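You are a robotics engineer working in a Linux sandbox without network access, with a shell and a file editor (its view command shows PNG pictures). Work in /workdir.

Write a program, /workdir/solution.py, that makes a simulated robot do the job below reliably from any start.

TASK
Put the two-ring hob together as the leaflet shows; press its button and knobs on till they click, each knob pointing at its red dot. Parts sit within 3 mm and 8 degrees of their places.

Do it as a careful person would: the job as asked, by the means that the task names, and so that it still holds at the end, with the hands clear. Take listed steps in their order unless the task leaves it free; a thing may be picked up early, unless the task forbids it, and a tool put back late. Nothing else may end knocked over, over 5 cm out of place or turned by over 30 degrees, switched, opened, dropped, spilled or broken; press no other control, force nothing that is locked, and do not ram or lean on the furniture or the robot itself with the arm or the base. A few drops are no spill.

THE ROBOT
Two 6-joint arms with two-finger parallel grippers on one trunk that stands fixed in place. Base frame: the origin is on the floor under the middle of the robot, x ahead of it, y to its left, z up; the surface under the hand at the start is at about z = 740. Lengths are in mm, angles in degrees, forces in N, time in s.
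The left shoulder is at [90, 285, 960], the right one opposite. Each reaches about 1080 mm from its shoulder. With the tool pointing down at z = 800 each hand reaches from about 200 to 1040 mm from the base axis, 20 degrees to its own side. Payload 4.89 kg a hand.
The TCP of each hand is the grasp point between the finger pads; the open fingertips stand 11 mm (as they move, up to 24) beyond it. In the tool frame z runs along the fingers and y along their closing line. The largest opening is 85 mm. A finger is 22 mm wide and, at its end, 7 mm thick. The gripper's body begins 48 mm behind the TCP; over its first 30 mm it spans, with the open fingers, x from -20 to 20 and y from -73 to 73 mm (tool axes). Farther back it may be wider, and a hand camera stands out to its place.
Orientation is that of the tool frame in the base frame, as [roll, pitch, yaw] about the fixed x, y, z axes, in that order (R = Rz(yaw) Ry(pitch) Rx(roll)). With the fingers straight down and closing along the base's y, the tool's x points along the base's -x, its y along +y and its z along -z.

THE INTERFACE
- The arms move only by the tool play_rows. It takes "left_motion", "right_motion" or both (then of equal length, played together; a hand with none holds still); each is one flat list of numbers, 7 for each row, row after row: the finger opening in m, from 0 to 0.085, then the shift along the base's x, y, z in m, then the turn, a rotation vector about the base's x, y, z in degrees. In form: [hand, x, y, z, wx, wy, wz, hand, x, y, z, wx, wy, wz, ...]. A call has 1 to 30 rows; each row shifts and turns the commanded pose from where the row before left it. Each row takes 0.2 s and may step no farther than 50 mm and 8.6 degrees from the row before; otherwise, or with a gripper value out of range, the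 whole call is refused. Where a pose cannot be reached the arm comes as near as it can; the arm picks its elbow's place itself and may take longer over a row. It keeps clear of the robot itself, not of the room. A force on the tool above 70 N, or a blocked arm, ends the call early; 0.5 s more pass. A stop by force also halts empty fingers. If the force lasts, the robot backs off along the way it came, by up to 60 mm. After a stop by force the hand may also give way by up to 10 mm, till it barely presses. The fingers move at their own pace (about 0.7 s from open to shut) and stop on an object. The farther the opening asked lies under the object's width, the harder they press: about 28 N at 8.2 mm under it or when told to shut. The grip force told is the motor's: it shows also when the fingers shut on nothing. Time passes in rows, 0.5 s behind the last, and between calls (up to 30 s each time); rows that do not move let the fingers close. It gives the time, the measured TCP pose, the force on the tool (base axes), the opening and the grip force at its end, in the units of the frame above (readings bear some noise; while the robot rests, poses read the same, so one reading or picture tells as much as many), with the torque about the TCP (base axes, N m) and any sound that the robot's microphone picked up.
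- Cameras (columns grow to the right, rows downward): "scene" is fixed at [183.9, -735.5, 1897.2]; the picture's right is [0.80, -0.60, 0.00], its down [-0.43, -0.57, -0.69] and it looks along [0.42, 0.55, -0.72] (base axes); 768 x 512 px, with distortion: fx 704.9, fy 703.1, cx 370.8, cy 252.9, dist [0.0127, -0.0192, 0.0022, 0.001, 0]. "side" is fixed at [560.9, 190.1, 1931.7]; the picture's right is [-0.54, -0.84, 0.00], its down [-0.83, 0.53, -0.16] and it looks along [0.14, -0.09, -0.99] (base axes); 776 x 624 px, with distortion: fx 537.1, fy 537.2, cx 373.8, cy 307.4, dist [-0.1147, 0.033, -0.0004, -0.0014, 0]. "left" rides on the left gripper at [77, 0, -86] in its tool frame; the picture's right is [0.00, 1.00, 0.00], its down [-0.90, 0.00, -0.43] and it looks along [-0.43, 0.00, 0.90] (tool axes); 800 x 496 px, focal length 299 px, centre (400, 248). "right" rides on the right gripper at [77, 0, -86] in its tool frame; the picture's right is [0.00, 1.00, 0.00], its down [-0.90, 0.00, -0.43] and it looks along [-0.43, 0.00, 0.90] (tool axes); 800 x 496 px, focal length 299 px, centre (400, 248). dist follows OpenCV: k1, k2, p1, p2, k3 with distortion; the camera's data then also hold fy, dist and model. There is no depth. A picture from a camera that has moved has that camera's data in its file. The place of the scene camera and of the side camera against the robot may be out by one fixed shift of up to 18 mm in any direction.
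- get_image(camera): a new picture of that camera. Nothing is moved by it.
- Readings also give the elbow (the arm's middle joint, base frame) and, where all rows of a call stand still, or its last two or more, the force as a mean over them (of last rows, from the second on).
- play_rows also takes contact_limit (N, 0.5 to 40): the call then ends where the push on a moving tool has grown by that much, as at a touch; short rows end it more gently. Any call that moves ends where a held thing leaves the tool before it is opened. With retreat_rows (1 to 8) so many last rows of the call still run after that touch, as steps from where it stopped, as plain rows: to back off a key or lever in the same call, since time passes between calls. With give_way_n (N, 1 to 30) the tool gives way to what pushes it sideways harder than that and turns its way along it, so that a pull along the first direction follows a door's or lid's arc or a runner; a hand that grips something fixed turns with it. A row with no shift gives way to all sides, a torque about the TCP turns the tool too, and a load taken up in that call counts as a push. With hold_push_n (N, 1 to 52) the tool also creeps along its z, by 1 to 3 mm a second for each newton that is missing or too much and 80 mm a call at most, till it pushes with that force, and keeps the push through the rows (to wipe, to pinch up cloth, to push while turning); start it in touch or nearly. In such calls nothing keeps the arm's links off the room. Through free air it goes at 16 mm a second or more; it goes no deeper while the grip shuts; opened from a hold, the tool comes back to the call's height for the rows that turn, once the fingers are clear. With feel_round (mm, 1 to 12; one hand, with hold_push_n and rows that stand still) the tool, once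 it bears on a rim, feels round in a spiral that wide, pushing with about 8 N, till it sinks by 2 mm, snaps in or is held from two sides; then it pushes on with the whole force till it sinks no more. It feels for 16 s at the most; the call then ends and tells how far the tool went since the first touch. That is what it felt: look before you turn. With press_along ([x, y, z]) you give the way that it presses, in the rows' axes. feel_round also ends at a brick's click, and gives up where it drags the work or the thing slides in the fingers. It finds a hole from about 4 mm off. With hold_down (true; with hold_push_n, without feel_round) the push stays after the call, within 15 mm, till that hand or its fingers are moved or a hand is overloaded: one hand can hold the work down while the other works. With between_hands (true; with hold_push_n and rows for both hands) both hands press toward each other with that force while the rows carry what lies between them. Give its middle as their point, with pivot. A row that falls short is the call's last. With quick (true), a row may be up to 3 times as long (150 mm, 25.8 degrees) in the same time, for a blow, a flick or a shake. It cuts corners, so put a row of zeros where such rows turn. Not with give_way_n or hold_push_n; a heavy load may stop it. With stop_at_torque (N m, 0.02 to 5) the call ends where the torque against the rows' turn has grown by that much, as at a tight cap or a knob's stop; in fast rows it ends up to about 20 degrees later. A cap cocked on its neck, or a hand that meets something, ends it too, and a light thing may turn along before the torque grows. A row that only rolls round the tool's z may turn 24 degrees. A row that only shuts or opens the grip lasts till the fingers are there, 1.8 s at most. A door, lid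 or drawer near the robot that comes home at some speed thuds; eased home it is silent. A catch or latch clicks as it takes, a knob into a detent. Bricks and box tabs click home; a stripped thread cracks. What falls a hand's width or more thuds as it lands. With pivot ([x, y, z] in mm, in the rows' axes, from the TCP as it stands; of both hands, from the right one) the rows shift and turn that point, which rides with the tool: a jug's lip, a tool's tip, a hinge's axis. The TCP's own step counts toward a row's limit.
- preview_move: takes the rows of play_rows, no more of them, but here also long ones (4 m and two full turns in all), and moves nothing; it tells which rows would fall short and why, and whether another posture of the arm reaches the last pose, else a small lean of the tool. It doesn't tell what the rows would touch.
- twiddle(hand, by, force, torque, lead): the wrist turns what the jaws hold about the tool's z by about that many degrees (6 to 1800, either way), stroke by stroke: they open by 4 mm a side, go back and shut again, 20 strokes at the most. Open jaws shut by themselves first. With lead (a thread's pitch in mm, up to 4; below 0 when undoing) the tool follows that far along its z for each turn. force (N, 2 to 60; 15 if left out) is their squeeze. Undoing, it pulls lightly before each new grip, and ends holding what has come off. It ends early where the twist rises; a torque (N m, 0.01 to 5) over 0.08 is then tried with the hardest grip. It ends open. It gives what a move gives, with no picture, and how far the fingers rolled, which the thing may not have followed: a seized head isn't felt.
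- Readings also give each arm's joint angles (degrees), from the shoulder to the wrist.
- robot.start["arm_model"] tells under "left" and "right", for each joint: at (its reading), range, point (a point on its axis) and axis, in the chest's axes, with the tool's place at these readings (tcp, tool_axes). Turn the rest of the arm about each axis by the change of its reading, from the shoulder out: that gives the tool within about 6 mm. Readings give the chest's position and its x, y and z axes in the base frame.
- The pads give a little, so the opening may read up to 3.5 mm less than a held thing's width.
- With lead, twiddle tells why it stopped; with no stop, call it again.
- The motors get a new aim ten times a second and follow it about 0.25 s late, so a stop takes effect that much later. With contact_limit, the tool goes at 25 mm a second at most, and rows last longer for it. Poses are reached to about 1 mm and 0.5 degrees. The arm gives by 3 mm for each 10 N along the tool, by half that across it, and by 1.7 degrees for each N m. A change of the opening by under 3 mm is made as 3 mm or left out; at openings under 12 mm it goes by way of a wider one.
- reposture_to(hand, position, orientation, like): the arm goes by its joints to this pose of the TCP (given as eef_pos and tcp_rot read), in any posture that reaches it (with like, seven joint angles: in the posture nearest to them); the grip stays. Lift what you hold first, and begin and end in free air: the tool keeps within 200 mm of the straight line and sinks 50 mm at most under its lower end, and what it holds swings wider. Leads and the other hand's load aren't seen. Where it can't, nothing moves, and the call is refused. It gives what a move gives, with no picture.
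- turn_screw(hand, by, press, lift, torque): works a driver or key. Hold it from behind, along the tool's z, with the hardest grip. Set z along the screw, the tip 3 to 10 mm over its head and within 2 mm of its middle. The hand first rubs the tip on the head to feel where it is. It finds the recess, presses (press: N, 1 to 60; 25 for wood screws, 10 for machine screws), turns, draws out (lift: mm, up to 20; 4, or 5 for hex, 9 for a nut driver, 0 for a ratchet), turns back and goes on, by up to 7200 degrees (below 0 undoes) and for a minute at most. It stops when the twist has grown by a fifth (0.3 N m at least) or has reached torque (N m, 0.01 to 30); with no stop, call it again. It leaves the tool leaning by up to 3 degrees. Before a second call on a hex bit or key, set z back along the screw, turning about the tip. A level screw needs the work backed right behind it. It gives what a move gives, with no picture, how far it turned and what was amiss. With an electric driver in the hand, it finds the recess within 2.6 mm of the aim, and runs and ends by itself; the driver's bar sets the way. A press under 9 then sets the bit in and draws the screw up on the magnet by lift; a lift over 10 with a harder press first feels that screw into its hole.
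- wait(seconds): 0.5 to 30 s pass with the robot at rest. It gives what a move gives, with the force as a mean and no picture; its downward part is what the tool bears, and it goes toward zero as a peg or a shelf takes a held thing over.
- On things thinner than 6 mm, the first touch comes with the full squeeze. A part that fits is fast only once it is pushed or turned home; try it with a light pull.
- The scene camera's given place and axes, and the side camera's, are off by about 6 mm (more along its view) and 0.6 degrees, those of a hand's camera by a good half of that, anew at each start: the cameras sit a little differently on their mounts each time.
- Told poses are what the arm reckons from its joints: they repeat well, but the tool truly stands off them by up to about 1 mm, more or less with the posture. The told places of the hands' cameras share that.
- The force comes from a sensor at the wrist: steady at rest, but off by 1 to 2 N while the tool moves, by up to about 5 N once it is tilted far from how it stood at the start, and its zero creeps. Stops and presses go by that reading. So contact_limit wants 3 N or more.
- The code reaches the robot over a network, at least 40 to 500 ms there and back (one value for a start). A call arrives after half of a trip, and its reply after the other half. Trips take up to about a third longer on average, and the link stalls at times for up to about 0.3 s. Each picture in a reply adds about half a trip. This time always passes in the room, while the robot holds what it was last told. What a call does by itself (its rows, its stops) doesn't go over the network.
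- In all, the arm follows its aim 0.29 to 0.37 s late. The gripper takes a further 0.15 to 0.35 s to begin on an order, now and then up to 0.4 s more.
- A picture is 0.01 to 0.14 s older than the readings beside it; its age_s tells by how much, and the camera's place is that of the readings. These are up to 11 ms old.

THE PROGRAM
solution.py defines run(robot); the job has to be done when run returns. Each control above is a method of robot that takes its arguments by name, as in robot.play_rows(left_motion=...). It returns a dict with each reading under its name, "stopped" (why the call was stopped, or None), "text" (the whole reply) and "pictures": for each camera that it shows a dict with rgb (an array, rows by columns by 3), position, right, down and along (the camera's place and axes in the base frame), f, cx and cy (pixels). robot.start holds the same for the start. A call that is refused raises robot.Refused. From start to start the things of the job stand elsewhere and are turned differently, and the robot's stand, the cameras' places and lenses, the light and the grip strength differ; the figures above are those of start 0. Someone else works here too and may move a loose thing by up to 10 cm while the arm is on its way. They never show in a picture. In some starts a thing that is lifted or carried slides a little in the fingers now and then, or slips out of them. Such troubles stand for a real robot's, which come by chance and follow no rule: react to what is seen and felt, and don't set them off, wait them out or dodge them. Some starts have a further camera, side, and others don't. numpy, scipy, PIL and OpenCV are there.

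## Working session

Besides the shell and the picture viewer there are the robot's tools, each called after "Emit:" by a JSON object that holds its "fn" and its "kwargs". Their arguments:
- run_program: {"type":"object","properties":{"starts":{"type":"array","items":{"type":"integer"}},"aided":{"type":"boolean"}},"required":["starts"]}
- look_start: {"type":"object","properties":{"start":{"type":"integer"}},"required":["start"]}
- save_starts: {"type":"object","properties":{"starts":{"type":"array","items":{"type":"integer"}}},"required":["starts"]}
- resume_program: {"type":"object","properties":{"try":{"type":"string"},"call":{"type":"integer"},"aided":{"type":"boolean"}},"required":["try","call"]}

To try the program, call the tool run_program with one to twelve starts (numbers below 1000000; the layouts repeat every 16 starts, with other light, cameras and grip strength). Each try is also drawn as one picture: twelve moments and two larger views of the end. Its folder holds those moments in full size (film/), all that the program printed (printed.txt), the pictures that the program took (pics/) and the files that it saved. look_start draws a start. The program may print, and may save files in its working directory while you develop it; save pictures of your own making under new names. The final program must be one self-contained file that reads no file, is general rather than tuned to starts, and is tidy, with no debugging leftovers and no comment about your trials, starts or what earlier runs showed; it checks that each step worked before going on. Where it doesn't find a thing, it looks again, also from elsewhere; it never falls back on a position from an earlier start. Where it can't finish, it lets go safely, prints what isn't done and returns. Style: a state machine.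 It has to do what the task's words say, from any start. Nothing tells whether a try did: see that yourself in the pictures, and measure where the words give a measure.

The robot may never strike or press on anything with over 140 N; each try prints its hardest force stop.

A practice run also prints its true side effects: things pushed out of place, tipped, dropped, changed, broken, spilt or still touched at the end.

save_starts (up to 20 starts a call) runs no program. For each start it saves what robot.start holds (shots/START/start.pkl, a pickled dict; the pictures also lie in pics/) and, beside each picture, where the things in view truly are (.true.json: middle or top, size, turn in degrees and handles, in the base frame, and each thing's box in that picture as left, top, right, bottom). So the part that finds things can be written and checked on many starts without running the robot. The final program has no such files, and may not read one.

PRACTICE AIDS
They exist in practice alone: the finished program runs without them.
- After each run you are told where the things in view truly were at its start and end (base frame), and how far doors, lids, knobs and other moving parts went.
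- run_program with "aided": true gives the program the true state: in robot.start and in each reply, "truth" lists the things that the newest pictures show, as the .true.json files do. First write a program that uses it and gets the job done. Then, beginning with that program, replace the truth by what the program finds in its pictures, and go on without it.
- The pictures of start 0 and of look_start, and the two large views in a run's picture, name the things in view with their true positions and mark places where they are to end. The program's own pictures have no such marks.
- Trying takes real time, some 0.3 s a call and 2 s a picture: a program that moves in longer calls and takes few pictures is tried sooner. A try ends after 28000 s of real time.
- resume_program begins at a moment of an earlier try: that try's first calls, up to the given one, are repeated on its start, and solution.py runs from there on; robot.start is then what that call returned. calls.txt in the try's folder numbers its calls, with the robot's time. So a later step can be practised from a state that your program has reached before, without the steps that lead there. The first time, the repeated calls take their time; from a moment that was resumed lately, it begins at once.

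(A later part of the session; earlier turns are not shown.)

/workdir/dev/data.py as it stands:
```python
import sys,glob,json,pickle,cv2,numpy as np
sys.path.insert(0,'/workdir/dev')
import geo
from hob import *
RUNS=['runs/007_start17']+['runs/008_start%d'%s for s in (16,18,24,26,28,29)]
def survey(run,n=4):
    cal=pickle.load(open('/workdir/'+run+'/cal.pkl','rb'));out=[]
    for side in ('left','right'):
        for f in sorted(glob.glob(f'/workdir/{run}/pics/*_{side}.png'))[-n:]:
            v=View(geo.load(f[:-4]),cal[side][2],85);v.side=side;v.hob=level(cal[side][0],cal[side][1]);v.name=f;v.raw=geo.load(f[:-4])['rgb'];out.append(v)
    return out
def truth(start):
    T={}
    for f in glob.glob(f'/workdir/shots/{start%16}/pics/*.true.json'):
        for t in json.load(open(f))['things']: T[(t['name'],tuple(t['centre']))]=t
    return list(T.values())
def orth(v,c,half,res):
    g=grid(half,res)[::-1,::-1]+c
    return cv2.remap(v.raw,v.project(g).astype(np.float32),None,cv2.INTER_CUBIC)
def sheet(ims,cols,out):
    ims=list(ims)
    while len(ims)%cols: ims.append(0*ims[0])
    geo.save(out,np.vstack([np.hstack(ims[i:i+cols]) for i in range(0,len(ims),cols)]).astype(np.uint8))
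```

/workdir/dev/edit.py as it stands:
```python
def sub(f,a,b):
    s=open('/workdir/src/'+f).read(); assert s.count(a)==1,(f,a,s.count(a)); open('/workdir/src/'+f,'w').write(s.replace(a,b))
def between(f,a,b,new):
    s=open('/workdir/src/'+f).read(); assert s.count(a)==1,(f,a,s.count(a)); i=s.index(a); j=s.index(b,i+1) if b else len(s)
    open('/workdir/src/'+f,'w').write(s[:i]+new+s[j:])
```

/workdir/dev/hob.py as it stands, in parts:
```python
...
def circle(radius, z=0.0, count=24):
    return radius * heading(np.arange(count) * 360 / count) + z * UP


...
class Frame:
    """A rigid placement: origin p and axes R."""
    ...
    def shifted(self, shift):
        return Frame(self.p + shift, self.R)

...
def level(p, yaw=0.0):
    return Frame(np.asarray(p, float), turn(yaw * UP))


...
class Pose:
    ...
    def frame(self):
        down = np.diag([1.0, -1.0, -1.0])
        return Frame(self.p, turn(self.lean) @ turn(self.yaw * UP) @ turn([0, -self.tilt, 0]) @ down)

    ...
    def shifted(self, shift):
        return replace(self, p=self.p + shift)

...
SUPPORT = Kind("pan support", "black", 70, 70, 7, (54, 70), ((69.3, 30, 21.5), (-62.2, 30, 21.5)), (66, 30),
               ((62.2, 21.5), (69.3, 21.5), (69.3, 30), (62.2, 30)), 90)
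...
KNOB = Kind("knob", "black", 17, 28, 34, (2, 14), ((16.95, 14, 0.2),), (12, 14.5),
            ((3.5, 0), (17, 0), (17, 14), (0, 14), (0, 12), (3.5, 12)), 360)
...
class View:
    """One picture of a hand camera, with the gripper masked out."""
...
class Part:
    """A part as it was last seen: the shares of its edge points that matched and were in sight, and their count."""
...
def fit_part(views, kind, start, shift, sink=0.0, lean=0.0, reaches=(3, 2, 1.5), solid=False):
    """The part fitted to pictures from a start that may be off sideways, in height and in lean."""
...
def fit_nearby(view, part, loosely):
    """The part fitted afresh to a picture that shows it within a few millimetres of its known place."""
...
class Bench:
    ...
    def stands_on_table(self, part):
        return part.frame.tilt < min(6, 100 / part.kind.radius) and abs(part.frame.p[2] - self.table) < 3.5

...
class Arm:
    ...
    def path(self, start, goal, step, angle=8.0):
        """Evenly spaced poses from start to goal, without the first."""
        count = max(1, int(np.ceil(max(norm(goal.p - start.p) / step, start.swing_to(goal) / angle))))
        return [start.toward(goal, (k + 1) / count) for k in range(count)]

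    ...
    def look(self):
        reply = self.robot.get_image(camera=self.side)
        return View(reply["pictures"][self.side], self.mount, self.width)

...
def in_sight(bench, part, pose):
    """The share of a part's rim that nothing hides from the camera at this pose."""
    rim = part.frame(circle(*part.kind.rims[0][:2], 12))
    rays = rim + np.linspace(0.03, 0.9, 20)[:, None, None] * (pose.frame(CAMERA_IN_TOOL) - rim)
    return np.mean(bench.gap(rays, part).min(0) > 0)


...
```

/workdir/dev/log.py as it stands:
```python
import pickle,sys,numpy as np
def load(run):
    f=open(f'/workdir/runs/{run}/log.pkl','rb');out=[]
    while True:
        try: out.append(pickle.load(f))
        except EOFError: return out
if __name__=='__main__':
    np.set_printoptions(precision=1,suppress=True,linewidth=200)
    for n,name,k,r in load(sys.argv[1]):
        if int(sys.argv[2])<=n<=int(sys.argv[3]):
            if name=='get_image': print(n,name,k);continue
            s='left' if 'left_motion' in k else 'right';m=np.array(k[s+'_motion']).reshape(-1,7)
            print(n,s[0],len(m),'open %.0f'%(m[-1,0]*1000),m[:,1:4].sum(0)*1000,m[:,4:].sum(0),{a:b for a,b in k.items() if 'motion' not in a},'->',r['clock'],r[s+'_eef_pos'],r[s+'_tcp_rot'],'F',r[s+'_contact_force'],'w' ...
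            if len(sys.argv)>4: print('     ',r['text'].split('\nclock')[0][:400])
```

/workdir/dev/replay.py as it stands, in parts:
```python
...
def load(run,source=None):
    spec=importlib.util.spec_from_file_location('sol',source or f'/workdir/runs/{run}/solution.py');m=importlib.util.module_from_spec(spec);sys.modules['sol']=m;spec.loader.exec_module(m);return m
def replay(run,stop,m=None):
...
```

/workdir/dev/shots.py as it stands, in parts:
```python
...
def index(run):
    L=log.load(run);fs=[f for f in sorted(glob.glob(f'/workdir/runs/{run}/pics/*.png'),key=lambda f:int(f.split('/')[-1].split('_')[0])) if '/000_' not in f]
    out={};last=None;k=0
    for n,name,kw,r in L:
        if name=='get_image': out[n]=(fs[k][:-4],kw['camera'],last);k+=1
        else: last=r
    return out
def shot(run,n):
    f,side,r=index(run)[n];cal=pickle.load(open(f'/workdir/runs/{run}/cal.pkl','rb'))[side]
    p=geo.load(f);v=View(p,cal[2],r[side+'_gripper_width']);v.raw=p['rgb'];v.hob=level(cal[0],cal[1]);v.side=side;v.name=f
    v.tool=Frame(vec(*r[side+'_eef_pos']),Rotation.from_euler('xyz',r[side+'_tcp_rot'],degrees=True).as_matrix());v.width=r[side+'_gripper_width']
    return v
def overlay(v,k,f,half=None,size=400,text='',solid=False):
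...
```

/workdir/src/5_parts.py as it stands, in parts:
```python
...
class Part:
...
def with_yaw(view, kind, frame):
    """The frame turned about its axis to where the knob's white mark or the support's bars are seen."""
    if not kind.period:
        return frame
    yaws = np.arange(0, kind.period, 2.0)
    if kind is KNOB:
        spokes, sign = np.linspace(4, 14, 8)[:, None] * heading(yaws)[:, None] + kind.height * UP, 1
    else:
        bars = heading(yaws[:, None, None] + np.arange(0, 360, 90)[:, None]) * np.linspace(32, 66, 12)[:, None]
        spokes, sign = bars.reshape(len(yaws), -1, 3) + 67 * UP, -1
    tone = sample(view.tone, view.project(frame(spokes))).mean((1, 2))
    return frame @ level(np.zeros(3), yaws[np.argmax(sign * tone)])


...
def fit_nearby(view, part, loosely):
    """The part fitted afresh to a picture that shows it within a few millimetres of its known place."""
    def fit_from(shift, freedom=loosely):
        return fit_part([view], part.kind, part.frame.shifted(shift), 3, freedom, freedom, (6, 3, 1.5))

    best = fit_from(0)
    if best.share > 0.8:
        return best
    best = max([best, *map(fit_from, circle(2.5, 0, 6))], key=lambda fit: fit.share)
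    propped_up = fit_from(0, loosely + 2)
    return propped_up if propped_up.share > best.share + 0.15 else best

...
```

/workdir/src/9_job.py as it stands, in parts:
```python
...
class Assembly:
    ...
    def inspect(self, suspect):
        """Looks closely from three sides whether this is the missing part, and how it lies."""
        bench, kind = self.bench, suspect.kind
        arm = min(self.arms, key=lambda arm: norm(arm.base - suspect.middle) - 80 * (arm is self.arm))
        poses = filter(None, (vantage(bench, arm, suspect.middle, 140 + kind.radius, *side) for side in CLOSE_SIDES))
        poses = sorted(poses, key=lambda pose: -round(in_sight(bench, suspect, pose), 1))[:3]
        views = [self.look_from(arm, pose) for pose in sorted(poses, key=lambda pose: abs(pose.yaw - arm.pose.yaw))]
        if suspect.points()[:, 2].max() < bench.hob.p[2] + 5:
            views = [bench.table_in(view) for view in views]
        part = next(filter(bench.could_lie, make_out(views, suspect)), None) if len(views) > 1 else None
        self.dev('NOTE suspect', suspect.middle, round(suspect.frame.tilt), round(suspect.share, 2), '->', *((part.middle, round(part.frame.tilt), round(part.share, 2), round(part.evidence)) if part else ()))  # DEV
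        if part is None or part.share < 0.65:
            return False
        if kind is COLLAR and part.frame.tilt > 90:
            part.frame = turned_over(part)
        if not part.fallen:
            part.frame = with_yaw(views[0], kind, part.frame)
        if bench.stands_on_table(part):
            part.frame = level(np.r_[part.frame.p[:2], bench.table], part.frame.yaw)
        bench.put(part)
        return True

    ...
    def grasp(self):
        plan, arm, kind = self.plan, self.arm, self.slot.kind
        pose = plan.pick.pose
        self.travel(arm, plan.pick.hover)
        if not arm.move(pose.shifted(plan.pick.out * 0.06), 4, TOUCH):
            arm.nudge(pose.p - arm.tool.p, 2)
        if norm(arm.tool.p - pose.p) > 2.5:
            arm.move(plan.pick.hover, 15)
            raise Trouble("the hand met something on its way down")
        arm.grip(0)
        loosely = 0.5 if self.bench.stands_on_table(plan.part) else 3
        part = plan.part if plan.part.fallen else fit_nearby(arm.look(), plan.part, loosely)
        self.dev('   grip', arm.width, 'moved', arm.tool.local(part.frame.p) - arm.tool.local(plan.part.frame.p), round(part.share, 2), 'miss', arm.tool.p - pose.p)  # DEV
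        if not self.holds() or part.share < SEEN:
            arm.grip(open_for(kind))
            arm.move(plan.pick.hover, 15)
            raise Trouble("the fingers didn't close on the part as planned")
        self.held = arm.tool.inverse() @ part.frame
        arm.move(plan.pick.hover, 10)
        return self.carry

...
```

```bash
cd /workdir; python3 - <<'E'
import sys; sys.path.insert(0,'dev')
from edit import sub
sub('9_job.py','''        loosely = 0.5 if self.bench.stands_on_table(plan.part) else 3
        part = plan.part if plan.part.fallen else fit_nearby(arm.look(), plan.part, loosely)
''','''        part = plan.part
        if not part.fallen and in_sight(self.bench, part, pose) > 0.7:
            part = fit_nearby(arm.look(), part, 0.5 if self.bench.stands_on_table(part) else 3)
''')
E
./build.sh; cat dev/shots.py; cat > dev/t40.py <<'E'
from shots import *
import replay,hob as H
for n in (345,364,383,465,524):
    m,a=replay.replay('024_start41',n-1)
    p=a.plan.part
    m2,a2=replay.replay('024_start41',n,m)
    import glob,geo
    f=a2.robot.robot.fs[a2.robot.robot.pk-1] if hasattr(a2.robot,'robot') else None
    print(n,f)
    v=H.View(geo.load(f[:-4]),a.plan.arm.mount,a2.plan.arm.width if a2.plan else 22)
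    q=H.fit_nearby(v,H.Part(H.SUPPORT,H.Frame(p.frame.p,p.frame.R)),0)
    print(q.share,q.frame.p,q.frame.lean)
    if n==364: break
E
cd dev; cat logged.py; timeout 500 python3 t40.py
```

```text
from data import *
import log,functools
from scipy.spatial.transform import Rotation
np.set_printoptions(precision=2,suppress=True,linewidth=200)
@functools.lru_cache(None)
def index(run):
    L=log.load(run);fs=[f for f in sorted(glob.glob(f'/workdir/runs/{run}/pics/*.png'),key=lambda f:int(f.split('/')[-1].split('_')[0])) if '/000_' not in f]
    out={};last=None;k=0
    for n,name,kw,r in L:
        if name=='get_image': out[n]=(fs[k][:-4],kw['camera'],last);k+=1
        else: last=r
    return out
def shot(run,n):
    f,side,r=index(run)[n];cal=pickle.load(open(f'/workdir/runs/{run}/cal.pkl','rb'))[side]
    p=geo.load(f);v=View(p,cal[2],r[side+'_gripper_width']);v.raw=p['rgb'];v.hob=level(cal[0],cal[1]);v.side=side;v.name=f
    v.tool=Frame(vec(*r[side+'_eef_pos']),Rotation.from_euler('xyz',r[side+'_tcp_rot'],degrees=True).as_matrix());v.width=r[side+'_gripper_width']
    return v
def overlay(v,k,f,half=None,size=400,text='',solid=False):
    half=half or (k.radius+12)/v.pixel_size(f.p)*1.1
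    c=v.project(f(vec(0,0,k.height/2)));x,y=c.astype(int);z=size/(2*half)
    M=np.array([[z,0,size/2-z*x],[0,z,size/2-z*y]])
    im=cv2.warpAffine((255*(v.raw/255.)**.7).astype(np.uint8),M,(size,size),flags=cv2.INTER_CUBIC)
    P=f((solid_edges if solid else standing_edges)(k,f.local(v.camera.p)).points)
    for q,s in zip(v.project(P)@M[:,:2].T+M[:,2],v.sees(P)): cv2.circle(im,(int(round(q[0])),int(round(q[1]))),1,(0,255,0) if s else (255,0,0),-1)
    cv2.putText(im,text,(3,14),0,.45,(0,255,255),1)
    return im
if __name__=='__main__':
    ims=[]
    for a in sys.argv[1:]:
        r,n=a.split(':');im=geo.load(index(r)[int(n)][0])['rgb'];cv2.putText(im,a,(3,14),0,.5,(0,255,0),1);ims.append(im)
    sheet(ims,2,'/workdir/v/a.png')


class Logged:
    def __init__(self, robot):
        import pickle
        self.r, self.start, self.calls, self.kept, self.pickle, self.Refused = robot, robot.start, 0, {}, pickle, robot.Refused
        self.kept['start'] = {k: v for k, v in robot.start.items() if k != 'pictures'}
        np.set_printoptions(suppress=True, linewidth=200, legacy="1.25") if np.__version__ >= "2" else np.set_printoptions(suppress=True, linewidth=200)

    def keep(self, key, value):
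        self.kept[key] = value
        self.pickle.dump(self.kept, open('cal.pkl', 'wb'))

    def __getattr__(self, name):
        def call(**k):
            self.calls += 1
            r = getattr(self.r, name)(**k)
            self.pickle.dump((self.calls, name, k, {a: b for a, b in r.items() if a != 'pictures'}), open('log.pkl', 'ab'))
            return r
        return call
left drip dish: the part is no longer where it was
right drip dish: the right arm stopped in row 3 (right hand): the held thing left the tool; the commanded pose is now the measured one
large cap: the right arm stopped in row 12 (right hand): the held thing left the tool; the commanded pose is now the measured one
left pan support: the left arm stopped in row 4 (left hand): the held thing left the tool; the commanded pose is now the measured one
left drip dish: the part is no longer where it was
right drip dish: the right arm stopped in row 3 (right hand): the held thing left the tool; the commanded pose is now the measured one
large cap: the right arm stopped in row 12 (right hand): the held thing left the tool; the commanded pose is now the measured one
left pan support: the left arm stopped in row 4 (left hand): the held thing left the tool; the commanded pose is now the measured one
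left pan support: the part is no longer where it wasTraceback (most recent call last):
  File "/workdir/dev/t40.py", line 8, in <module>
    f=a2.robot.robot.fs[a2.robot.robot.pk-1] if hasattr(a2.robot,'robot') else None
      ^^^^^^^^^^^^^^^^^
AttributeError: 'function' object has no attribute 'fs'
```

```bash
cd /workdir/dev; cat > t40.py <<'E'
from shots import *
for n in (345,364,383,404,465,486,524):
    v=shot('024_start41',n)
    q=fit_nearby(v,Part(SUPPORT,level((901,399.8,740),-41.6)),0)
    print(n,round(q.share,2),q.frame.p,q.frame.lean)
E
python3 t40.py
```

```text
345 0.51 [900.82 400.3  740.  ] [0. 0. 0.]
364 0.57 [900.42 400.9  741.18] [ 1.29  0.19 -0.  ]
383 0.51 [900.9  400.74 740.  ] [0. 0. 0.]
404 0.48 [901.5  400.84 740.  ] [0. 0. 0.]
465 0.37 [901.1  401.61 740.  ] [0. 0. 0.]
486 0.4 [899.59 402.23 740.  ] [0. 0. 0.]
524 0.34 [901.44 403.24 740.  ] [0. 0. 0.]
```

```bash
cd /workdir/dev; cat > t40.py <<'E'
from shots import *
ims=[]
for n in (345,364,383,404):
    v=shot('024_start41',n)
    q=fit_nearby(v,Part(SUPPORT,level((901,399.8,740),-41.6)),0)
    r=fit_part([v],SUPPORT,level((901,399.8,740),-41.6),3,3,3,(12,8,6,4,3,2,1.5))
    print(n,round(q.share,2),q.frame.p,q.frame.lean,round(r.share,2),r.frame.p,r.frame.lean,r.frame.yaw)
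    ims+=[overlay(v,SUPPORT,q.frame,size=600),overlay(v,SUPPORT,r.frame,size=600)]
sheet(ims[:4],2,'/workdir/v/a.png')
vs=[shot('024_start41',n) for n in index('024_start41') if 334<=n<=345]
for v in vs:
    r=fit_part([v],SUPPORT,r.frame,3,3,3,(6,4,3,2,1.5));print(round(r.share,2),r.frame.p,r.frame.lean,r.frame.yaw)
E
python3 t40.py; cat ../src/5_tumbled.py
```

```text
345 0.51 [900.82 400.3  740.  ] [0. 0. 0.] 0.53 [900.66 400.43 740.88] [-1.46  0.89  0.  ] -40.638447919778194
364 0.57 [900.42 400.9  741.18] [ 1.29  0.19 -0.  ] 0.55 [900.43 400.9  741.21] [ 1.33  0.06 -0.  ] -42.324360168196904
383 0.51 [900.9  400.74 740.  ] [0. 0. 0.] 0.55 [900.76 400.56 741.19] [ 0.34  0.9  -0.  ] -42.67318850203035
404 0.48 [901.5  400.84 740.  ] [0. 0. 0.] 0.52 [900.96 400.9  741.04] [ 0.43  0.85 -0.  ] -43.182440693710866
0.9 [901.49 399.47 740.5 ] [ 1.27  0.15 -0.  ] -35.57072378561664
0.84 [900.99 400.79 741.04] [ 1.89  0.2  -0.  ] -35.62031345166415
0.77 [900.67 400.64 741.06] [ 1.96  0.4  -0.  ] -35.753701797504206
# ---------------------------------------------------------------- finding a part that may lie any way up

def turned_over(part):
    """The part's frame the other way up, with its middle in the same place."""
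    return part.frame @ Frame(2 * part.kind.waist * UP, turn([180, 0, 0]))


def resting(kind, axes, eye, spot):
    """The frame of a part with these axes that rests at the spot's height, with its middle in line from eye to spot."""
    part = Part(kind, Frame(np.zeros(3), axes))
    rise = part.middle[2] - part.points()[:, 2].min()
    return Frame(spot + (eye - spot) * rise / (eye - spot)[2] - part.middle, axes)


def attitudes(kind, height, step):
    """Ways in which a part may lie under an eye at that height: its axes, and the pattern of its edges."""
    eye, size = height * UP, int((1.3 * kind.radius + kind.height) / step)
    rolls = (90, 0) if kind is KNOB else (0,)
    for tilt, roll in itertools.product(range(0, 49 if kind is SUPPORT else 181, 12), rolls):
        frame = resting(kind, turn([0, tilt, 0]) @ turn(roll * UP), eye, np.zeros(3))
        edges = solid_edges(kind, frame.local(eye))
        points, tangents = frame(edges.points), edges.tangents @ frame.R.T
        count = max(1 + int(30 * np.sin(np.radians(tilt))), 13 * (kind is KNOB))
        for yaw in np.arange(count) * 360 / count:
            axes = turn(yaw * UP)
            cells = np.round((points @ axes.T)[:, :2] / (1 - points[:, 2:] / height) / step).astype(int) + size
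            pattern = np.zeros((2 * size + 1, 2 * size + 1), complex)
            np.add.at(pattern, tuple(cells.clip(0, 2 * size).T), -np.exp(2j * np.radians(bearing(tangents) + yaw)))
            yield axes @ frame.R, pattern / len(edges) ** 0.5


def fit_tumbled(views, kind, start):
    """The part fitted from a rough start. A support is known by its bars, the others by their whole bodies."""
    if kind is SUPPORT:
        return fit_part(views, kind, with_yaw(views[0], kind, start), 5, 5, 6, (8, 6, 4, 2, 1.5))
    return fit_part(views, kind, start, 4, 5, 10, (5, 3, 2, 1.5), solid=True)


def find_tumbled(view, kind, centre, reach, bears=None):
    """Fits of a part that rests any way up within reach of centre, at about its height; best first.

    bears, if given, tells the places at which there is something to rest on.
    """
    step, eye = 1.4, view.camera.p
    places = centre + grid(reach + 1.3 * kind.radius, step)
    allowed = (norm(places - centre) < reach) & (bears(places) if bears else True)
    if not allowed.any():
        return []
    edges = edge_field(view, places, step)
    edges = cv2.GaussianBlur(edges.real, (0, 0), 0.8) + 1j * cv2.GaussianBlur(edges.imag, (0, 0), 0.8)
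    guesses = []
    for axes, pattern in attitudes(kind, (eye - centre)[2], step):
        score = match(edges, pattern) * allowed
        guesses += [(score[peak], places[peak], axes) for peak in peaks(score, 0.3, 15, 5)]
    spots, fits = np.zeros((0, 3)), []
    for _, spot, axes in sorted(guesses, key=lambda guess: -guess[0]):
        if len(fits) < 100 and np.sum(norm(spots - spot) < 15) < 10:
            start = resting(kind, turn(leaning(unit(eye - spot))) @ axes, eye, spot)
            spots = np.vstack([spots, spot])
            fits.append(fit_tumbled([view], kind, start))
    return sorted((fit for fit in fits if has_finish(view, kind, fit.frame, False)), key=lambda fit: -fit.evidence)


def make_out(views, guess):
    """Fits for how a part lies, from close pictures of it from several sides; best first."""
    kind = guess.kind
    spot = np.r_[guess.middle[:2], guess.points()[:, 2].min()]
    singles = [guess] + [fit for view in views for fit in find_tumbled(view, kind, spot, 30)[:6]]
    starts = [fit.frame for fit in singles] + [turned_over(fit) for fit in singles if kind is not SUPPORT]
    fits = sorted((fit_tumbled(views, kind, start) for start in starts), key=lambda fit: -fit.evidence)
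    if kind is KNOB:
        rolled = [fit.frame @ level(np.zeros(3), roll) for fit in fits[:6] for roll in range(30, 180, 30)]
        fits += [fit_tumbled(views, kind, start) for start in rolled]
    return sorted(fits, key=lambda fit: -fit.evidence)
```

View /workdir/v/a.png

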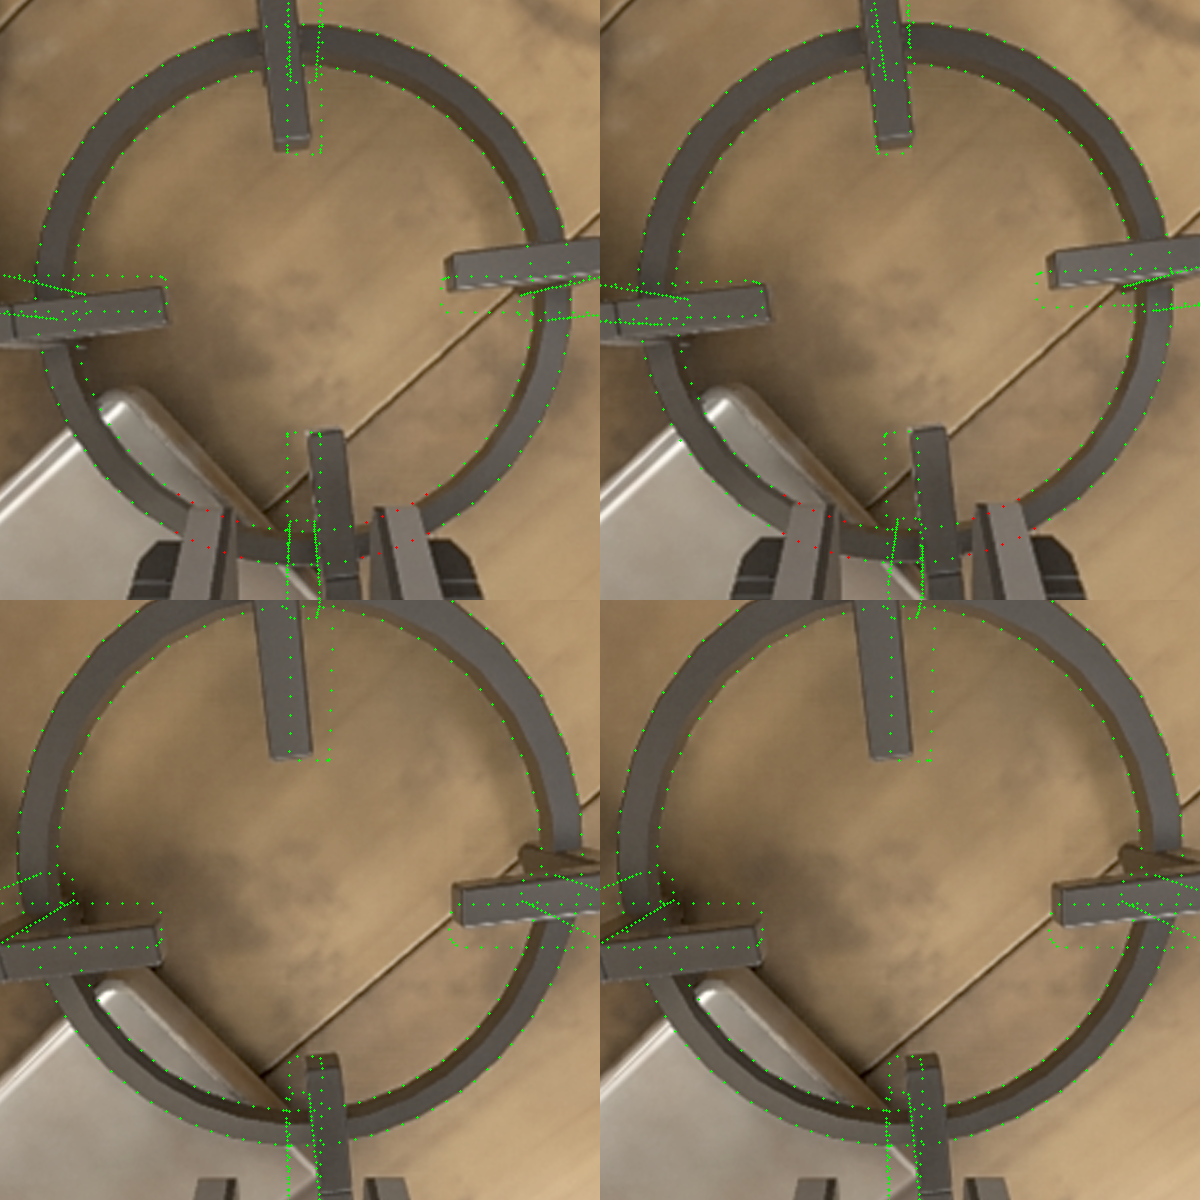

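```bash
cd /workdir; python3 - <<'E'
import sys; sys.path.insert(0,'dev')
from edit import sub,between
sub('9_job.py','''        if not part.fallen:
            part.frame = with_yaw(views[0], kind, part.frame)''','''        if kind is KNOB and not part.fallen:
            part.frame = with_yaw(views[0], kind, part.frame)''')
sub('5_parts.py','yaws = np.arange(0, kind.period, 2.0)','yaws = np.arange(-kind.period / 2, kind.period / 2, 2.0)')
sub('5_parts.py','''    def fit_from(shift, freedom=loosely):
        return fit_part([view], part.kind, part.frame.shifted(shift), 3, freedom, freedom, (6, 3, 1.5))

    best = fit_from(0)
    if best.share > 0.8:
        return best
    best = max([best, *map(fit_from, circle(2.5, 0, 6))], key=lambda fit: fit.share)
    propped_up = fit_from(0, loosely + 2)
''','''    def fit_from(start, freedom=loosely):
        return fit_part([view], part.kind, start, 3, freedom, freedom, (6, 3, 1.5))

    best = fit_from(part.frame)
    if part.kind.period and not part.fallen:
        best = max(best, fit_from(with_yaw(view, part.kind, best.frame)), key=lambda fit: fit.share)
    if best.share > 0.8:
        return best
    starts = [Frame(part.frame.p + shift, best.frame.R) for shift in circle(2.5, 0, 6)]
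    best = max([best, *map(fit_from, starts)], key=lambda fit: fit.share)
    propped_up = fit_from(best.frame, loosely + 2)
''')
E
./build.sh; cd dev; cat > t40.py <<'E'
from shots import *
for n in (345,364,383,404,465,486,524):
    v=shot('024_start41',n)
    q=fit_nearby(v,Part(SUPPORT,level((901,399.8,740),-41.6)),0)
    r=fit_part([v],SUPPORT,level((901,399.8,740),-35.6),3,0,0,(6,3,1.5))
    print(n,round(q.share,2),q.frame.p,q.frame.lean,q.frame.yaw,'level',round(r.share,2))
E
python3 t40.py
```

```text
345 0.77 [900.67 400.63 741.01] [ 1.91  0.44 -0.  ] -35.7568546090234 level 0.56
364 0.84 [900.44 400.94 741.11] [ 2.07  0.33 -0.  ] -35.721545101505136 level 0.48
383 0.52 [900.92 400.74 740.  ] [0. 0. 0.] -42.06812088939674 level 0.52
404 0.49 [901.4  400.91 740.  ] [0. 0. 0.] -42.73174874201702 level 0.51
465 0.35 [901.44 401.82 740.  ] [0. 0. 0.] -44.63626875246663 level 0.45
486 0.91 [900.44 400.61 741.31] [ 1.69  0.69 -0.  ] -35.489891317787965 level 0.55
524 0.24 [899.41 397.46 740.  ] [0. 0. 0.] -44.696108041339706 level 0.47
```

Emit:
{"fn": "run_program", "kwargs": {"starts": [41,43,44,45,46,47,48,49]}}

```text
start 41: the program ran to its end; ended at 786 s after 479 calls; force stops 0; side effects: none; picture: runs/025_start41/film.png
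truly, at the start (base frame, mm): drip dish middle [693.0, 393.0, 747.0], turned -170.0 degrees; large burner middle [886.0, -301.0, 753.0], turned -178.0 degrees; large flame ring middle [795.0, 227.0, 747.0], turned 21.0 degrees; large burner cap middle [733.0, -288.0, 747.0], turned 158.0 degrees; pan support middle [953.0, 348.0, 775.0], turned -82.0 degrees; knob collar middle [583.0, 98.0, 744.0], turned 170.0 degrees; drip dish middle [638.0, -440.0, 747.0], turned -152.0 degrees; small burner middle [618.0, 236.0, 753.0], turned 156.0 degrees; small flame ring middle [650.0, -117.0, 747.0], turned -105.0 degrees; small burner cap middle [694.0, 251.0, 747.0], turned -4.0 degrees; pan support middle [859.0, -446.0, 775.0], turned -118.0 degrees; knob collar middle [626.0, -236.0, 744.0], turned -9.0 degrees; gas knob middle [613.0, -32.0, 754.0], turned 4.0 degrees; gas knob middle [578.0, -167.0, 754.0], turned -146.0 degrees; igniter button middle [670.0, -179.0, 748.0], turned 146.0 degrees; two-ring hob middle [821.0, -45.0, 786.0], turned -90.0 degrees
truly, at the end (base frame, mm): drip dish middle [838.0, 51.0, 817.0], turned 171.0 degrees; large burner middle [838.0, 51.0, 827.0], turned -162.0 degrees; large flame ring middle [838.0, 51.0, 843.0], turned 11.0 degrees; large burner cap middle [838.0, 50.0, 852.0], turned 174.0 degrees; pan support middle [838.0, 51.0, 837.0], turned -90.0 degrees; knob collar middle [734.0, 27.0, 814.0], turned -178.0 degrees; drip dish middle [838.0, -141.0, 817.0], turned -133.0 degrees; small burner middle [838.0, -140.0, 827.0], turned 126.0 degrees; small flame ring middle [839.0, -141.0, 843.0], turned -115.0 degrees; small burner cap middle [839.0, -140.0, 852.0], turned -34.0 degrees; pan support middle [839.0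, -141.0, 837.0], turned -90.0 degrees; knob collar middle [734.0, -117.0, 814.0], turned -4.0 degrees; gas knob middle [734.0, 27.0, 833.0], turned -90.0 degrees; gas knob middle [734.0, -117.0, 833.0], turned -91.0 degrees; igniter button middle [734.0, -45.0, 819.0], turned 160.0 degrees; spray face middle [780.0, 680.0, 833.0], turned -90.0 degrees
large flame ring: the left arm stopped in row 6 (left hand): the held thing left the tool; the commanded pose is now the measured one
right pan support: the part is no longer where it was
left knob collar: the left arm stopped in row 6 (left hand): the held thing left the tool; the commanded pose is now the measured one
The hob is put together.

start 43: the program ran to its end; ended at 643 s after 413 calls; force stops 0; side effects: none; picture: runs/025_start43/film.png
truly, at the start (base frame, mm): drip dish middle [597.0, 369.0, 747.0], turned -173.0 degrees; large burner middle [795.0, -361.0, 753.0], turned -100.0 degrees; large flame ring middle [774.0, 155.0, 747.0], turned -6.0 degrees; large burner cap middle [514.0, -365.0, 747.0], turned -21.0 degrees; pan support middle [845.0, 296.0, 775.0], turned -91.0 degrees; knob collar middle [539.0, -42.0, 744.0], turned -108.0 degrees; drip dish middle [612.0, -521.0, 747.0], turned 162.0 degrees; small burner middle [670.0, 180.0, 753.0], turned -149.0 degrees; small flame ring middle [656.0, -394.0, 747.0], turned 18.0 degrees; small burner cap middle [518.0, 43.0, 747.0], turned 122.0 degrees; pan support middle [781.0, -493.0, 775.0], turned 100.0 degrees; knob collar middle [558.0, -203.0, 744.0], turned -78.0 degrees; gas knob middle [475.0, -103.0, 754.0], turned 28.0 degrees; gas knob middle [497.0, -185.0, 754.0], turned 87.0 degrees; igniter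 button middle [556.0, -127.0, 748.0], turned 106.0 degrees; two-ring hob middle [721.0, -95.0, 786.0], turned -90.0 degrees
truly, at the end (base frame, mm): drip dish middle [738.0, 0.0, 817.0], turned 157.0 degrees; large burner middle [738.0, 1.0, 827.0], turned -70.0 degrees; large flame ring middle [738.0, 1.0, 843.0], turned -16.0 degrees; large burner cap middle [738.0, 1.0, 852.0], turned 9.0 degrees; pan support middle [739.0, 1.0, 837.0], turned -90.0 degrees; knob collar middle [634.0, -24.0, 814.0], turned -109.0 degrees; drip dish middle [739.0, -191.0, 817.0], turned -168.0 degrees; small burner middle [738.0, -190.0, 827.0], turned -180.0 degrees; small flame ring middle [738.0, -191.0, 843.0], turned 38.0 degrees; small burner cap middle [738.0, -190.0, 852.0], turned 92.0 degrees; pan support middle [738.0, -191.0, 837.0], turned 90.0 degrees; knob collar middle [634.0, -167.0, 814.0], turned -79.0 degrees; gas knob middle [634.0, -23.0, 833.0], turned -89.0 degrees; gas knob middle [634.0, -167.0, 833.0], turned -92.0 degrees; igniter button middle [634.0, -95.0, 819.0], turned 115.0 degrees; spray face middle [680.0, 630.0, 833.0], turned -90.0 degrees
The hob is put together.

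start 44: the program ran to its end; ended at 723 s after 458 calls; force stops 0; side effects: none; picture: runs/025_start44/film.png
truly, at the start (base frame, mm): drip dish middle [744.0, 412.0, 747.0], turned -91.0 degrees; large burner middle [876.0, -260.0, 753.0], turned 93.0 degrees; large flame ring middle [920.0, 259.0, 747.0], turned -88.0 degrees; large burner cap middle [746.0, -254.0, 747.0], turned -110.0 degrees; pan support middle [939.0, 406.0, 775.0], turned -97.0 degrees; knob collar middle [655.0, 208.0, 744.0], turned -56.0 degrees; drip dish middle [697.0, -400.0, 747.0], turned -95.0 degrees; small burner middle [1013.0, 259.0, 753.0], turned 109.0 degrees; small flame ring middle [1026.0, -247.0, 747.0], turned -144.0 degrees; small burner cap middle [813.0, 239.0, 747.0], turned 170.0 degrees; pan support middle [894.0, -400.0, 775.0], turned -115.0 degrees; knob collar middle [718.0, -89.0, 744.0], turned 173.0 degrees; gas knob middle [706.0, 94.0, 754.0], turned -122.0 degrees; gas knob middle [651.0, -148.0, 754.0], turned 23.0 degrees; igniter button middle [670.0, -37.0, 748.0], turned -91.0 degrees; two-ring hob middle [871.0, 5.0, 786.0], turned -90.0 degrees
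truly, at the end (base frame, mm): drip dish middle [888.0, 101.0, 817.0], turned -111.0 degrees; large burner middle [888.0, 101.0, 827.0], turned 112.0 degrees; large flame ring middle [888.0, 102.0, 843.0], turned -98.0 degrees; large burner cap middle [888.0, 101.0, 852.0], turned -90.0 degrees; pan support middle [889.0, 101.0, 837.0], turned -90.0 degrees; knob collar middle [784.0, 77.0, 814.0], turned -67.0 degrees; drip dish middle [887.0, -91.0, 817.0], turned -75.0 degrees; small burner middle [888.0, -91.0, 827.0], turned 100.0 degrees; small flame ring middle [888.0, -91.0, 843.0], turned -164.0 degrees; small burner cap middle [889.0, -91.0, 852.0], turned 170.0 degrees; pan support middle [888.0, -91.0, 837.0], turned -90.0 degrees; knob collar middle [785.0, -67.0, 814.0], turned 173.0 degrees; gas knob middle [784.0, 77.0, 833.0], turned -93.0 degrees; gas knob middle [784.0, -67.0, 833.0], turned -90.0 degrees; igniter button middle [784.0, 5.0, 819.0], turned -80.0 degrees
The hob is put together.

start 45: the program ran to its end; ended at 831 s after 429 calls; force stops 0; side effects: none; picture: runs/025_start45/film.png
truly, at the start (base frame, mm): drip dish middle [531.0, 438.0, 747.0], turned 154.0 degrees; large burner middle [728.0, -267.0, 753.0], turned -15.0 degrees; large flame ring middle [852.0, 301.0, 747.0], turned 7.0 degrees; large burner cap middle [503.0, -189.0, 747.0], turned 90.0 degrees; pan support middle [726.0, 380.0, 775.0], turned -84.0 degrees; knob collar middle [640.0, 262.0, 744.0], turned 66.0 degrees; drip dish middle [566.0, -370.0, 747.0], turned -85.0 degrees; small burner middle [740.0, 243.0, 753.0], turned 89.0 degrees; small flame ring middle [874.0, -263.0, 747.0], turned 177.0 degrees; small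 burner cap middle [531.0, 247.0, 747.0], turned -152.0 degrees; pan support middle [759.0, -420.0, 775.0], turned 30.0 degrees; knob collar middle [624.0, -254.0, 744.0], turned 38.0 degrees; gas knob middle [548.0, 137.0, 754.0], turned -11.0 degrees; gas knob middle [562.0, -10.0, 754.0], turned -93.0 degrees; igniter button middle [502.0, 60.0, 748.0], turned -48.0 degrees; two-ring hob middle [721.0, 5.0, 786.0], turned -90.0 degrees
truly, at the end (base frame, mm): drip dish middle [738.0, 101.0, 817.0], turned 124.0 degrees; large burner middle [738.0, 101.0, 827.0], turned 5.0 degrees; large flame ring middle [738.0, 101.0, 843.0], turned -13.0 degrees; large burner cap middle [739.0, 101.0, 852.0], turned 119.0 degrees; pan support middle [739.0, 101.0, 837.0], turned -90.0 degrees; knob collar middle [634.0, 76.0, 814.0], turned 46.0 degrees; drip dish middle [739.0, -91.0, 817.0], turned -65.0 degrees; small burner middle [738.0, -91.0, 827.0], turned 69.0 degrees; small flame ring middle [738.0, -91.0, 843.0], turned -168.0 degrees; small burner cap middle [737.0, -90.0, 852.0], turned 178.0 degrees; pan support middle [738.0, -91.0, 837.0], turned 90.0 degrees; knob collar middle [634.0, -67.0, 814.0], turned 58.0 degrees; gas knob middle [634.0, 77.0, 833.0], turned -87.0 degrees; gas knob middle [634.0, -67.0, 833.0], turned -90.0 degrees; igniter button middle [634.0, 5.0, 819.0], turned -42.0 degrees; spray face middle [680.0, 730.0, 833.0], turned -90.0 degrees
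right pan support: the part is no longer where it was
The hob is put together.

start 46: the program ran to its end; ended at 621 s after 421 calls; force stops 0; side effects: none; picture: runs/025_start46/film.png
truly, at the start (base frame, mm): drip dish middle [667.0, 491.0, 747.0], turned -67.0 degrees; large burner middle [915.0, -302.0, 753.0], turned 25.0 degrees; large flame ring middle [665.0, 261.0, 747.0], turned -101.0 degrees; large burner cap middle [581.0, -197.0, 747.0], turned -89.0 degrees; pan support middle [932.0, 367.0, 775.0], turned -179.0 degrees; knob collar middle [636.0, 336.0, 744.0], turned -102.0 degrees; drip dish middle [615.0, -370.0, 747.0], turned -14.0 degrees; small burner middle [549.0, 269.0, 753.0], turned 79.0 degrees; small flame ring middle [766.0, -243.0, 747.0], turned 125.0 degrees; small burner cap middle [786.0, 300.0, 747.0], turned -131.0 degrees; pan support middle [780.0, -384.0, 775.0], turned -94.0 degrees; knob collar middle [594.0, -67.0, 744.0], turned 103.0 degrees; gas knob middle [557.0, 173.0, 754.0], turned 156.0 degrees; gas knob middle [584.0, 7.0, 754.0], turned 127.0 degrees; igniter button middle [609.0, 73.0, 748.0], turned -56.0 degrees; two-ring hob middle [771.0, 5.0, 786.0], turned -90.0 degrees
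truly, at the end (base frame, mm): drip dish middle [789.0, 101.0, 817.0], turned -95.0 degrees; large burner middle [788.0, 102.0, 827.0], turned 56.0 degrees; large flame ring middle [789.0, 101.0, 843.0], turned -115.0 degrees; large burner cap middle [788.0, 100.0, 852.0], turned -59.0 degrees; pan support middle [788.0, 101.0, 837.0], turned 180.0 degrees; knob collar middle [684.0, 77.0, 814.0], turned -130.0 degrees; drip dish middle [788.0, -91.0, 817.0], turned 6.0 degrees; small burner middle [788.0, -90.0, 827.0], turned 43.0 degrees; small flame ring middle [788.0, -91.0, 843.0], turned 135.0 degrees; small burner cap middle [788.0, -91.0, 852.0], turned -161.0 degrees; pan support middle [789.0, -91.0, 837.0], turned -90.0 degrees; knob collar middle [684.0, -67.0, 814.0], turned 103.0 degrees; gas knob middle [684.0, 77.0, 833.0], turned -93.0 degrees; gas knob middle [684.0, -67.0, 833.0], turned -90.0 degrees; igniter button middle [684.0, 5.0, 819.0], turned -49.0 degrees; spray face middle [730.0, 730.0, 833.0], turned -90.0 degrees
left knob collar: the part is no longer where it was
The hob is put together.

start 47: the program ran to its end; ended at 741 s after 421 calls; force stops 0; side effects: none; picture: runs/025_start47/film.png
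truly, at the start (base frame, mm): drip dish middle [637.0, 447.0, 747.0], turned -13.0 degrees; large burner middle [892.0, -306.0, 753.0], turned 53.0 degrees; large flame ring middle [658.0, 285.0, 747.0], turned 117.0 degrees; large burner cap middle [629.0, -276.0, 747.0], turned -29.0 degrees; pan support middle [851.0, 352.0, 775.0], turned -92.0 degrees; knob collar middle [645.0, -72.0, 744.0], turned -64.0 degrees; drip dish middle [732.0, -390.0, 747.0], turned 1.0 degrees; small burner middle [797.0, 198.0, 753.0], turned -101.0 degrees; small flame ring middle [756.0, -284.0, 747.0], turned 109.0 degrees; small burner cap middle [619.0, 184.0, 747.0], turned -178.0 degrees; pan support middle [932.0, -441.0, 775.0], turned -3.0 degrees; knob collar middle [757.0, -502.0, 744.0], turned 138.0 degrees; gas knob middle [621.0, 98.0, 754.0], turned 62.0 degrees; gas knob middle [609.0, -139.0, 754.0], turned 7.0 degrees; igniter button middle [587.0, -20.0, 748.0], turned 31.0 degrees; two-ring hob middle [821.0, -45.0, 786.0], turned -90.0 degrees
truly, at the end (base frame, mm): drip dish middle [839.0, 51.0, 817.0], turned -43.0 degrees; large burner middle [838.0, 51.0, 827.0], turned 73.0 degrees; large flame ring middle [838.0, 51.0, 843.0], turned 106.0 degrees; large burner cap middle [839.0, 51.0, 852.0], turned 1.0 degrees; pan support middle [839.0, 50.0, 837.0], turned -90.0 degrees; knob collar middle [735.0, 27.0, 814.0], turned -52.0 degrees; drip dish middle [839.0, -141.0, 817.0], turned 21.0 degrees; small burner middle [838.0, -141.0, 827.0], turned -121.0 degrees; small flame ring middle [838.0, -140.0, 843.0], turned 116.0 degrees; small burner cap middle [839.0, -140.0, 852.0], turned 151.0 degrees; pan support middle [838.0, -141.0,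 837.0], turned 0.0 degrees; knob collar middle [734.0, -117.0, 814.0], turned 169.0 degrees; gas knob middle [734.0, 27.0, 833.0], turned -87.0 degrees; gas knob middle [734.0, -117.0, 833.0], turned -89.0 degrees; igniter button middle [734.0, -45.0, 819.0], turned 42.0 degrees; spray face middle [780.0, 680.0, 833.0], turned -90.0 degrees
The hob is put together.

start 48: the program ran to its end; ended at 836 s after 493 calls; force stops 0; side effects: none; picture: runs/025_start48/film.png
truly, at the start (base frame, mm): drip dish middle [786.0, 507.0, 747.0], turned -73.0 degrees; large burner middle [921.0, -142.0, 753.0], turned -91.0 degrees; large flame ring middle [794.0, 344.0, 747.0], turned -176.0 degrees; large burner cap middle [1025.0, -178.0, 747.0], turned -155.0 degrees; pan support middle [971.0, 488.0, 775.0], turned -108.0 degrees; knob collar middle [714.0, 169.0, 744.0], turned -64.0 degrees; drip dish middle [712.0, -249.0, 747.0], turned -98.0 degrees; small burner middle [867.0, 355.0, 753.0], turned -75.0 degrees; small flame ring middle [846.0, -160.0, 747.0], turned -70.0 degrees; small burner cap middle [658.0, 411.0, 747.0], turned -4.0 degrees; pan support middle [934.0, -369.0, 760.0], turned 89.0 degrees; knob collar middle [653.0, -113.0, 744.0], turned -92.0 degrees; gas knob middle [625.0, 210.0, 754.0], turned -30.0 degrees; gas knob middle [685.0, 95.0, 754.0], turned 83.0 degrees; igniter button middle [709.0, -22.0, 748.0], turned 89.0 degrees
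truly, at the end (base frame, mm): drip dish middle [888.0, 201.0, 817.0], turned -93.0 degrees; large burner middle [888.0, 201.0, 827.0], turned -121.0 degrees; large flame ring middle [888.0, 201.0, 843.0], turned 172.0 degrees; large burner cap middle [889.0, 202.0, 852.0], turned -115.0 degrees; pan support middle [889.0, 201.0, 837.0], turned -90.0 degrees; knob collar middle [784.0, 176.0, 814.0], turned -63.0 degrees; drip dish middle [888.0, 9.0, 817.0], turned -88.0 degrees; small burner middle [889.0, 9.0, 827.0], turned -95.0 degrees; small flame ring middle [888.0, 9.0, 843.0], turned -60.0 degrees; small burner cap middle [888.0, 9.0, 852.0], turned -24.0 degrees; pan support middle [888.0, 10.0, 837.0], turned 90.0 degrees; knob collar middle [785.0, 33.0, 814.0], turned -56.0 degrees; gas knob middle [784.0, 177.0, 833.0], turned -90.0 degrees; gas knob middle [784.0, 33.0, 833.0], turned -91.0 degrees; igniter button middle [784.0, 105.0, 819.0], turned 97.0 degrees
large burner: the right arm stopped in row 3 (right hand): the held thing left the tool; the commanded pose is now the measured one
right knob collar: the right arm stopped in row 4 (right hand): the held thing left the tool; the commanded pose is now the measured one
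The hob is put together.

start 49: the program ran to its end; ended at 836 s after 448 calls; force stops 0; side effects: none; picture: runs/025_start49/film.png
truly, at the start (base frame, mm): drip dish middle [778.0, 448.0, 747.0], turned -116.0 degrees; large burner middle [1069.0, -295.0, 753.0], turned 81.0 degrees; large flame ring middle [871.0, 248.0, 747.0], turned -89.0 degrees; large burner cap middle [734.0, -292.0, 747.0], turned -79.0 degrees; pan support middle [973.0, 390.0, 775.0], turned 38.0 degrees; knob collar middle [753.0, 299.0, 744.0], turned -73.0 degrees; drip dish middle [750.0, -415.0, 747.0], turned 110.0 degrees; small burner middle [947.0, 250.0, 753.0], turned -99.0 degrees; small flame ring middle [900.0, -252.0, 747.0], turned 47.0 degrees; small burner cap middle [753.0, 189.0, 747.0], turned 42.0 degrees; pan support middle [931.0, -373.0, 775.0], turned -93.0 degrees; knob collar middle [751.0, -139.0, 744.0], turned 12.0 degrees; gas knob middle [713.0, 57.0, 754.0], turned 130.0 degrees; gas knob middle [698.0, -59.0, 754.0], turned 115.0 degrees; igniter button middle [774.0, 64.0, 748.0], turned -75.0 degrees
truly, at the end (base frame, mm): drip dish middle [938.0, 101.0, 817.0], turned -136.0 degrees; large burner middle [938.0, 101.0, 827.0], turned 100.0 degrees; large flame ring middle [938.0, 102.0, 843.0], turned -79.0 degrees; large burner cap middle [938.0, 101.0, 852.0], turned -49.0 degrees; pan support middle [939.0, 102.0, 837.0], turned 0.0 degrees; knob collar middle [835.0, 77.0, 814.0], turned -93.0 degrees; drip dish middle [938.0, -90.0, 817.0], turned 131.0 degrees; small burner middle [938.0, -91.0, 827.0], turned -79.0 degrees; small flame ring middle [938.0, -90.0, 843.0], turned 56.0 degrees;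 small burner cap middle [938.0, -91.0, 852.0], turned 22.0 degrees; pan support middle [939.0, -91.0, 837.0], turned -90.0 degrees; knob collar middle [835.0, -67.0, 814.0], turned 11.0 degrees; gas knob middle [834.0, 77.0, 833.0], turned -90.0 degrees; gas knob middle [834.0, -67.0, 833.0], turned -91.0 degrees; igniter button middle [834.0, 5.0, 819.0], turned -71.0 degrees
The hob is put together.
```

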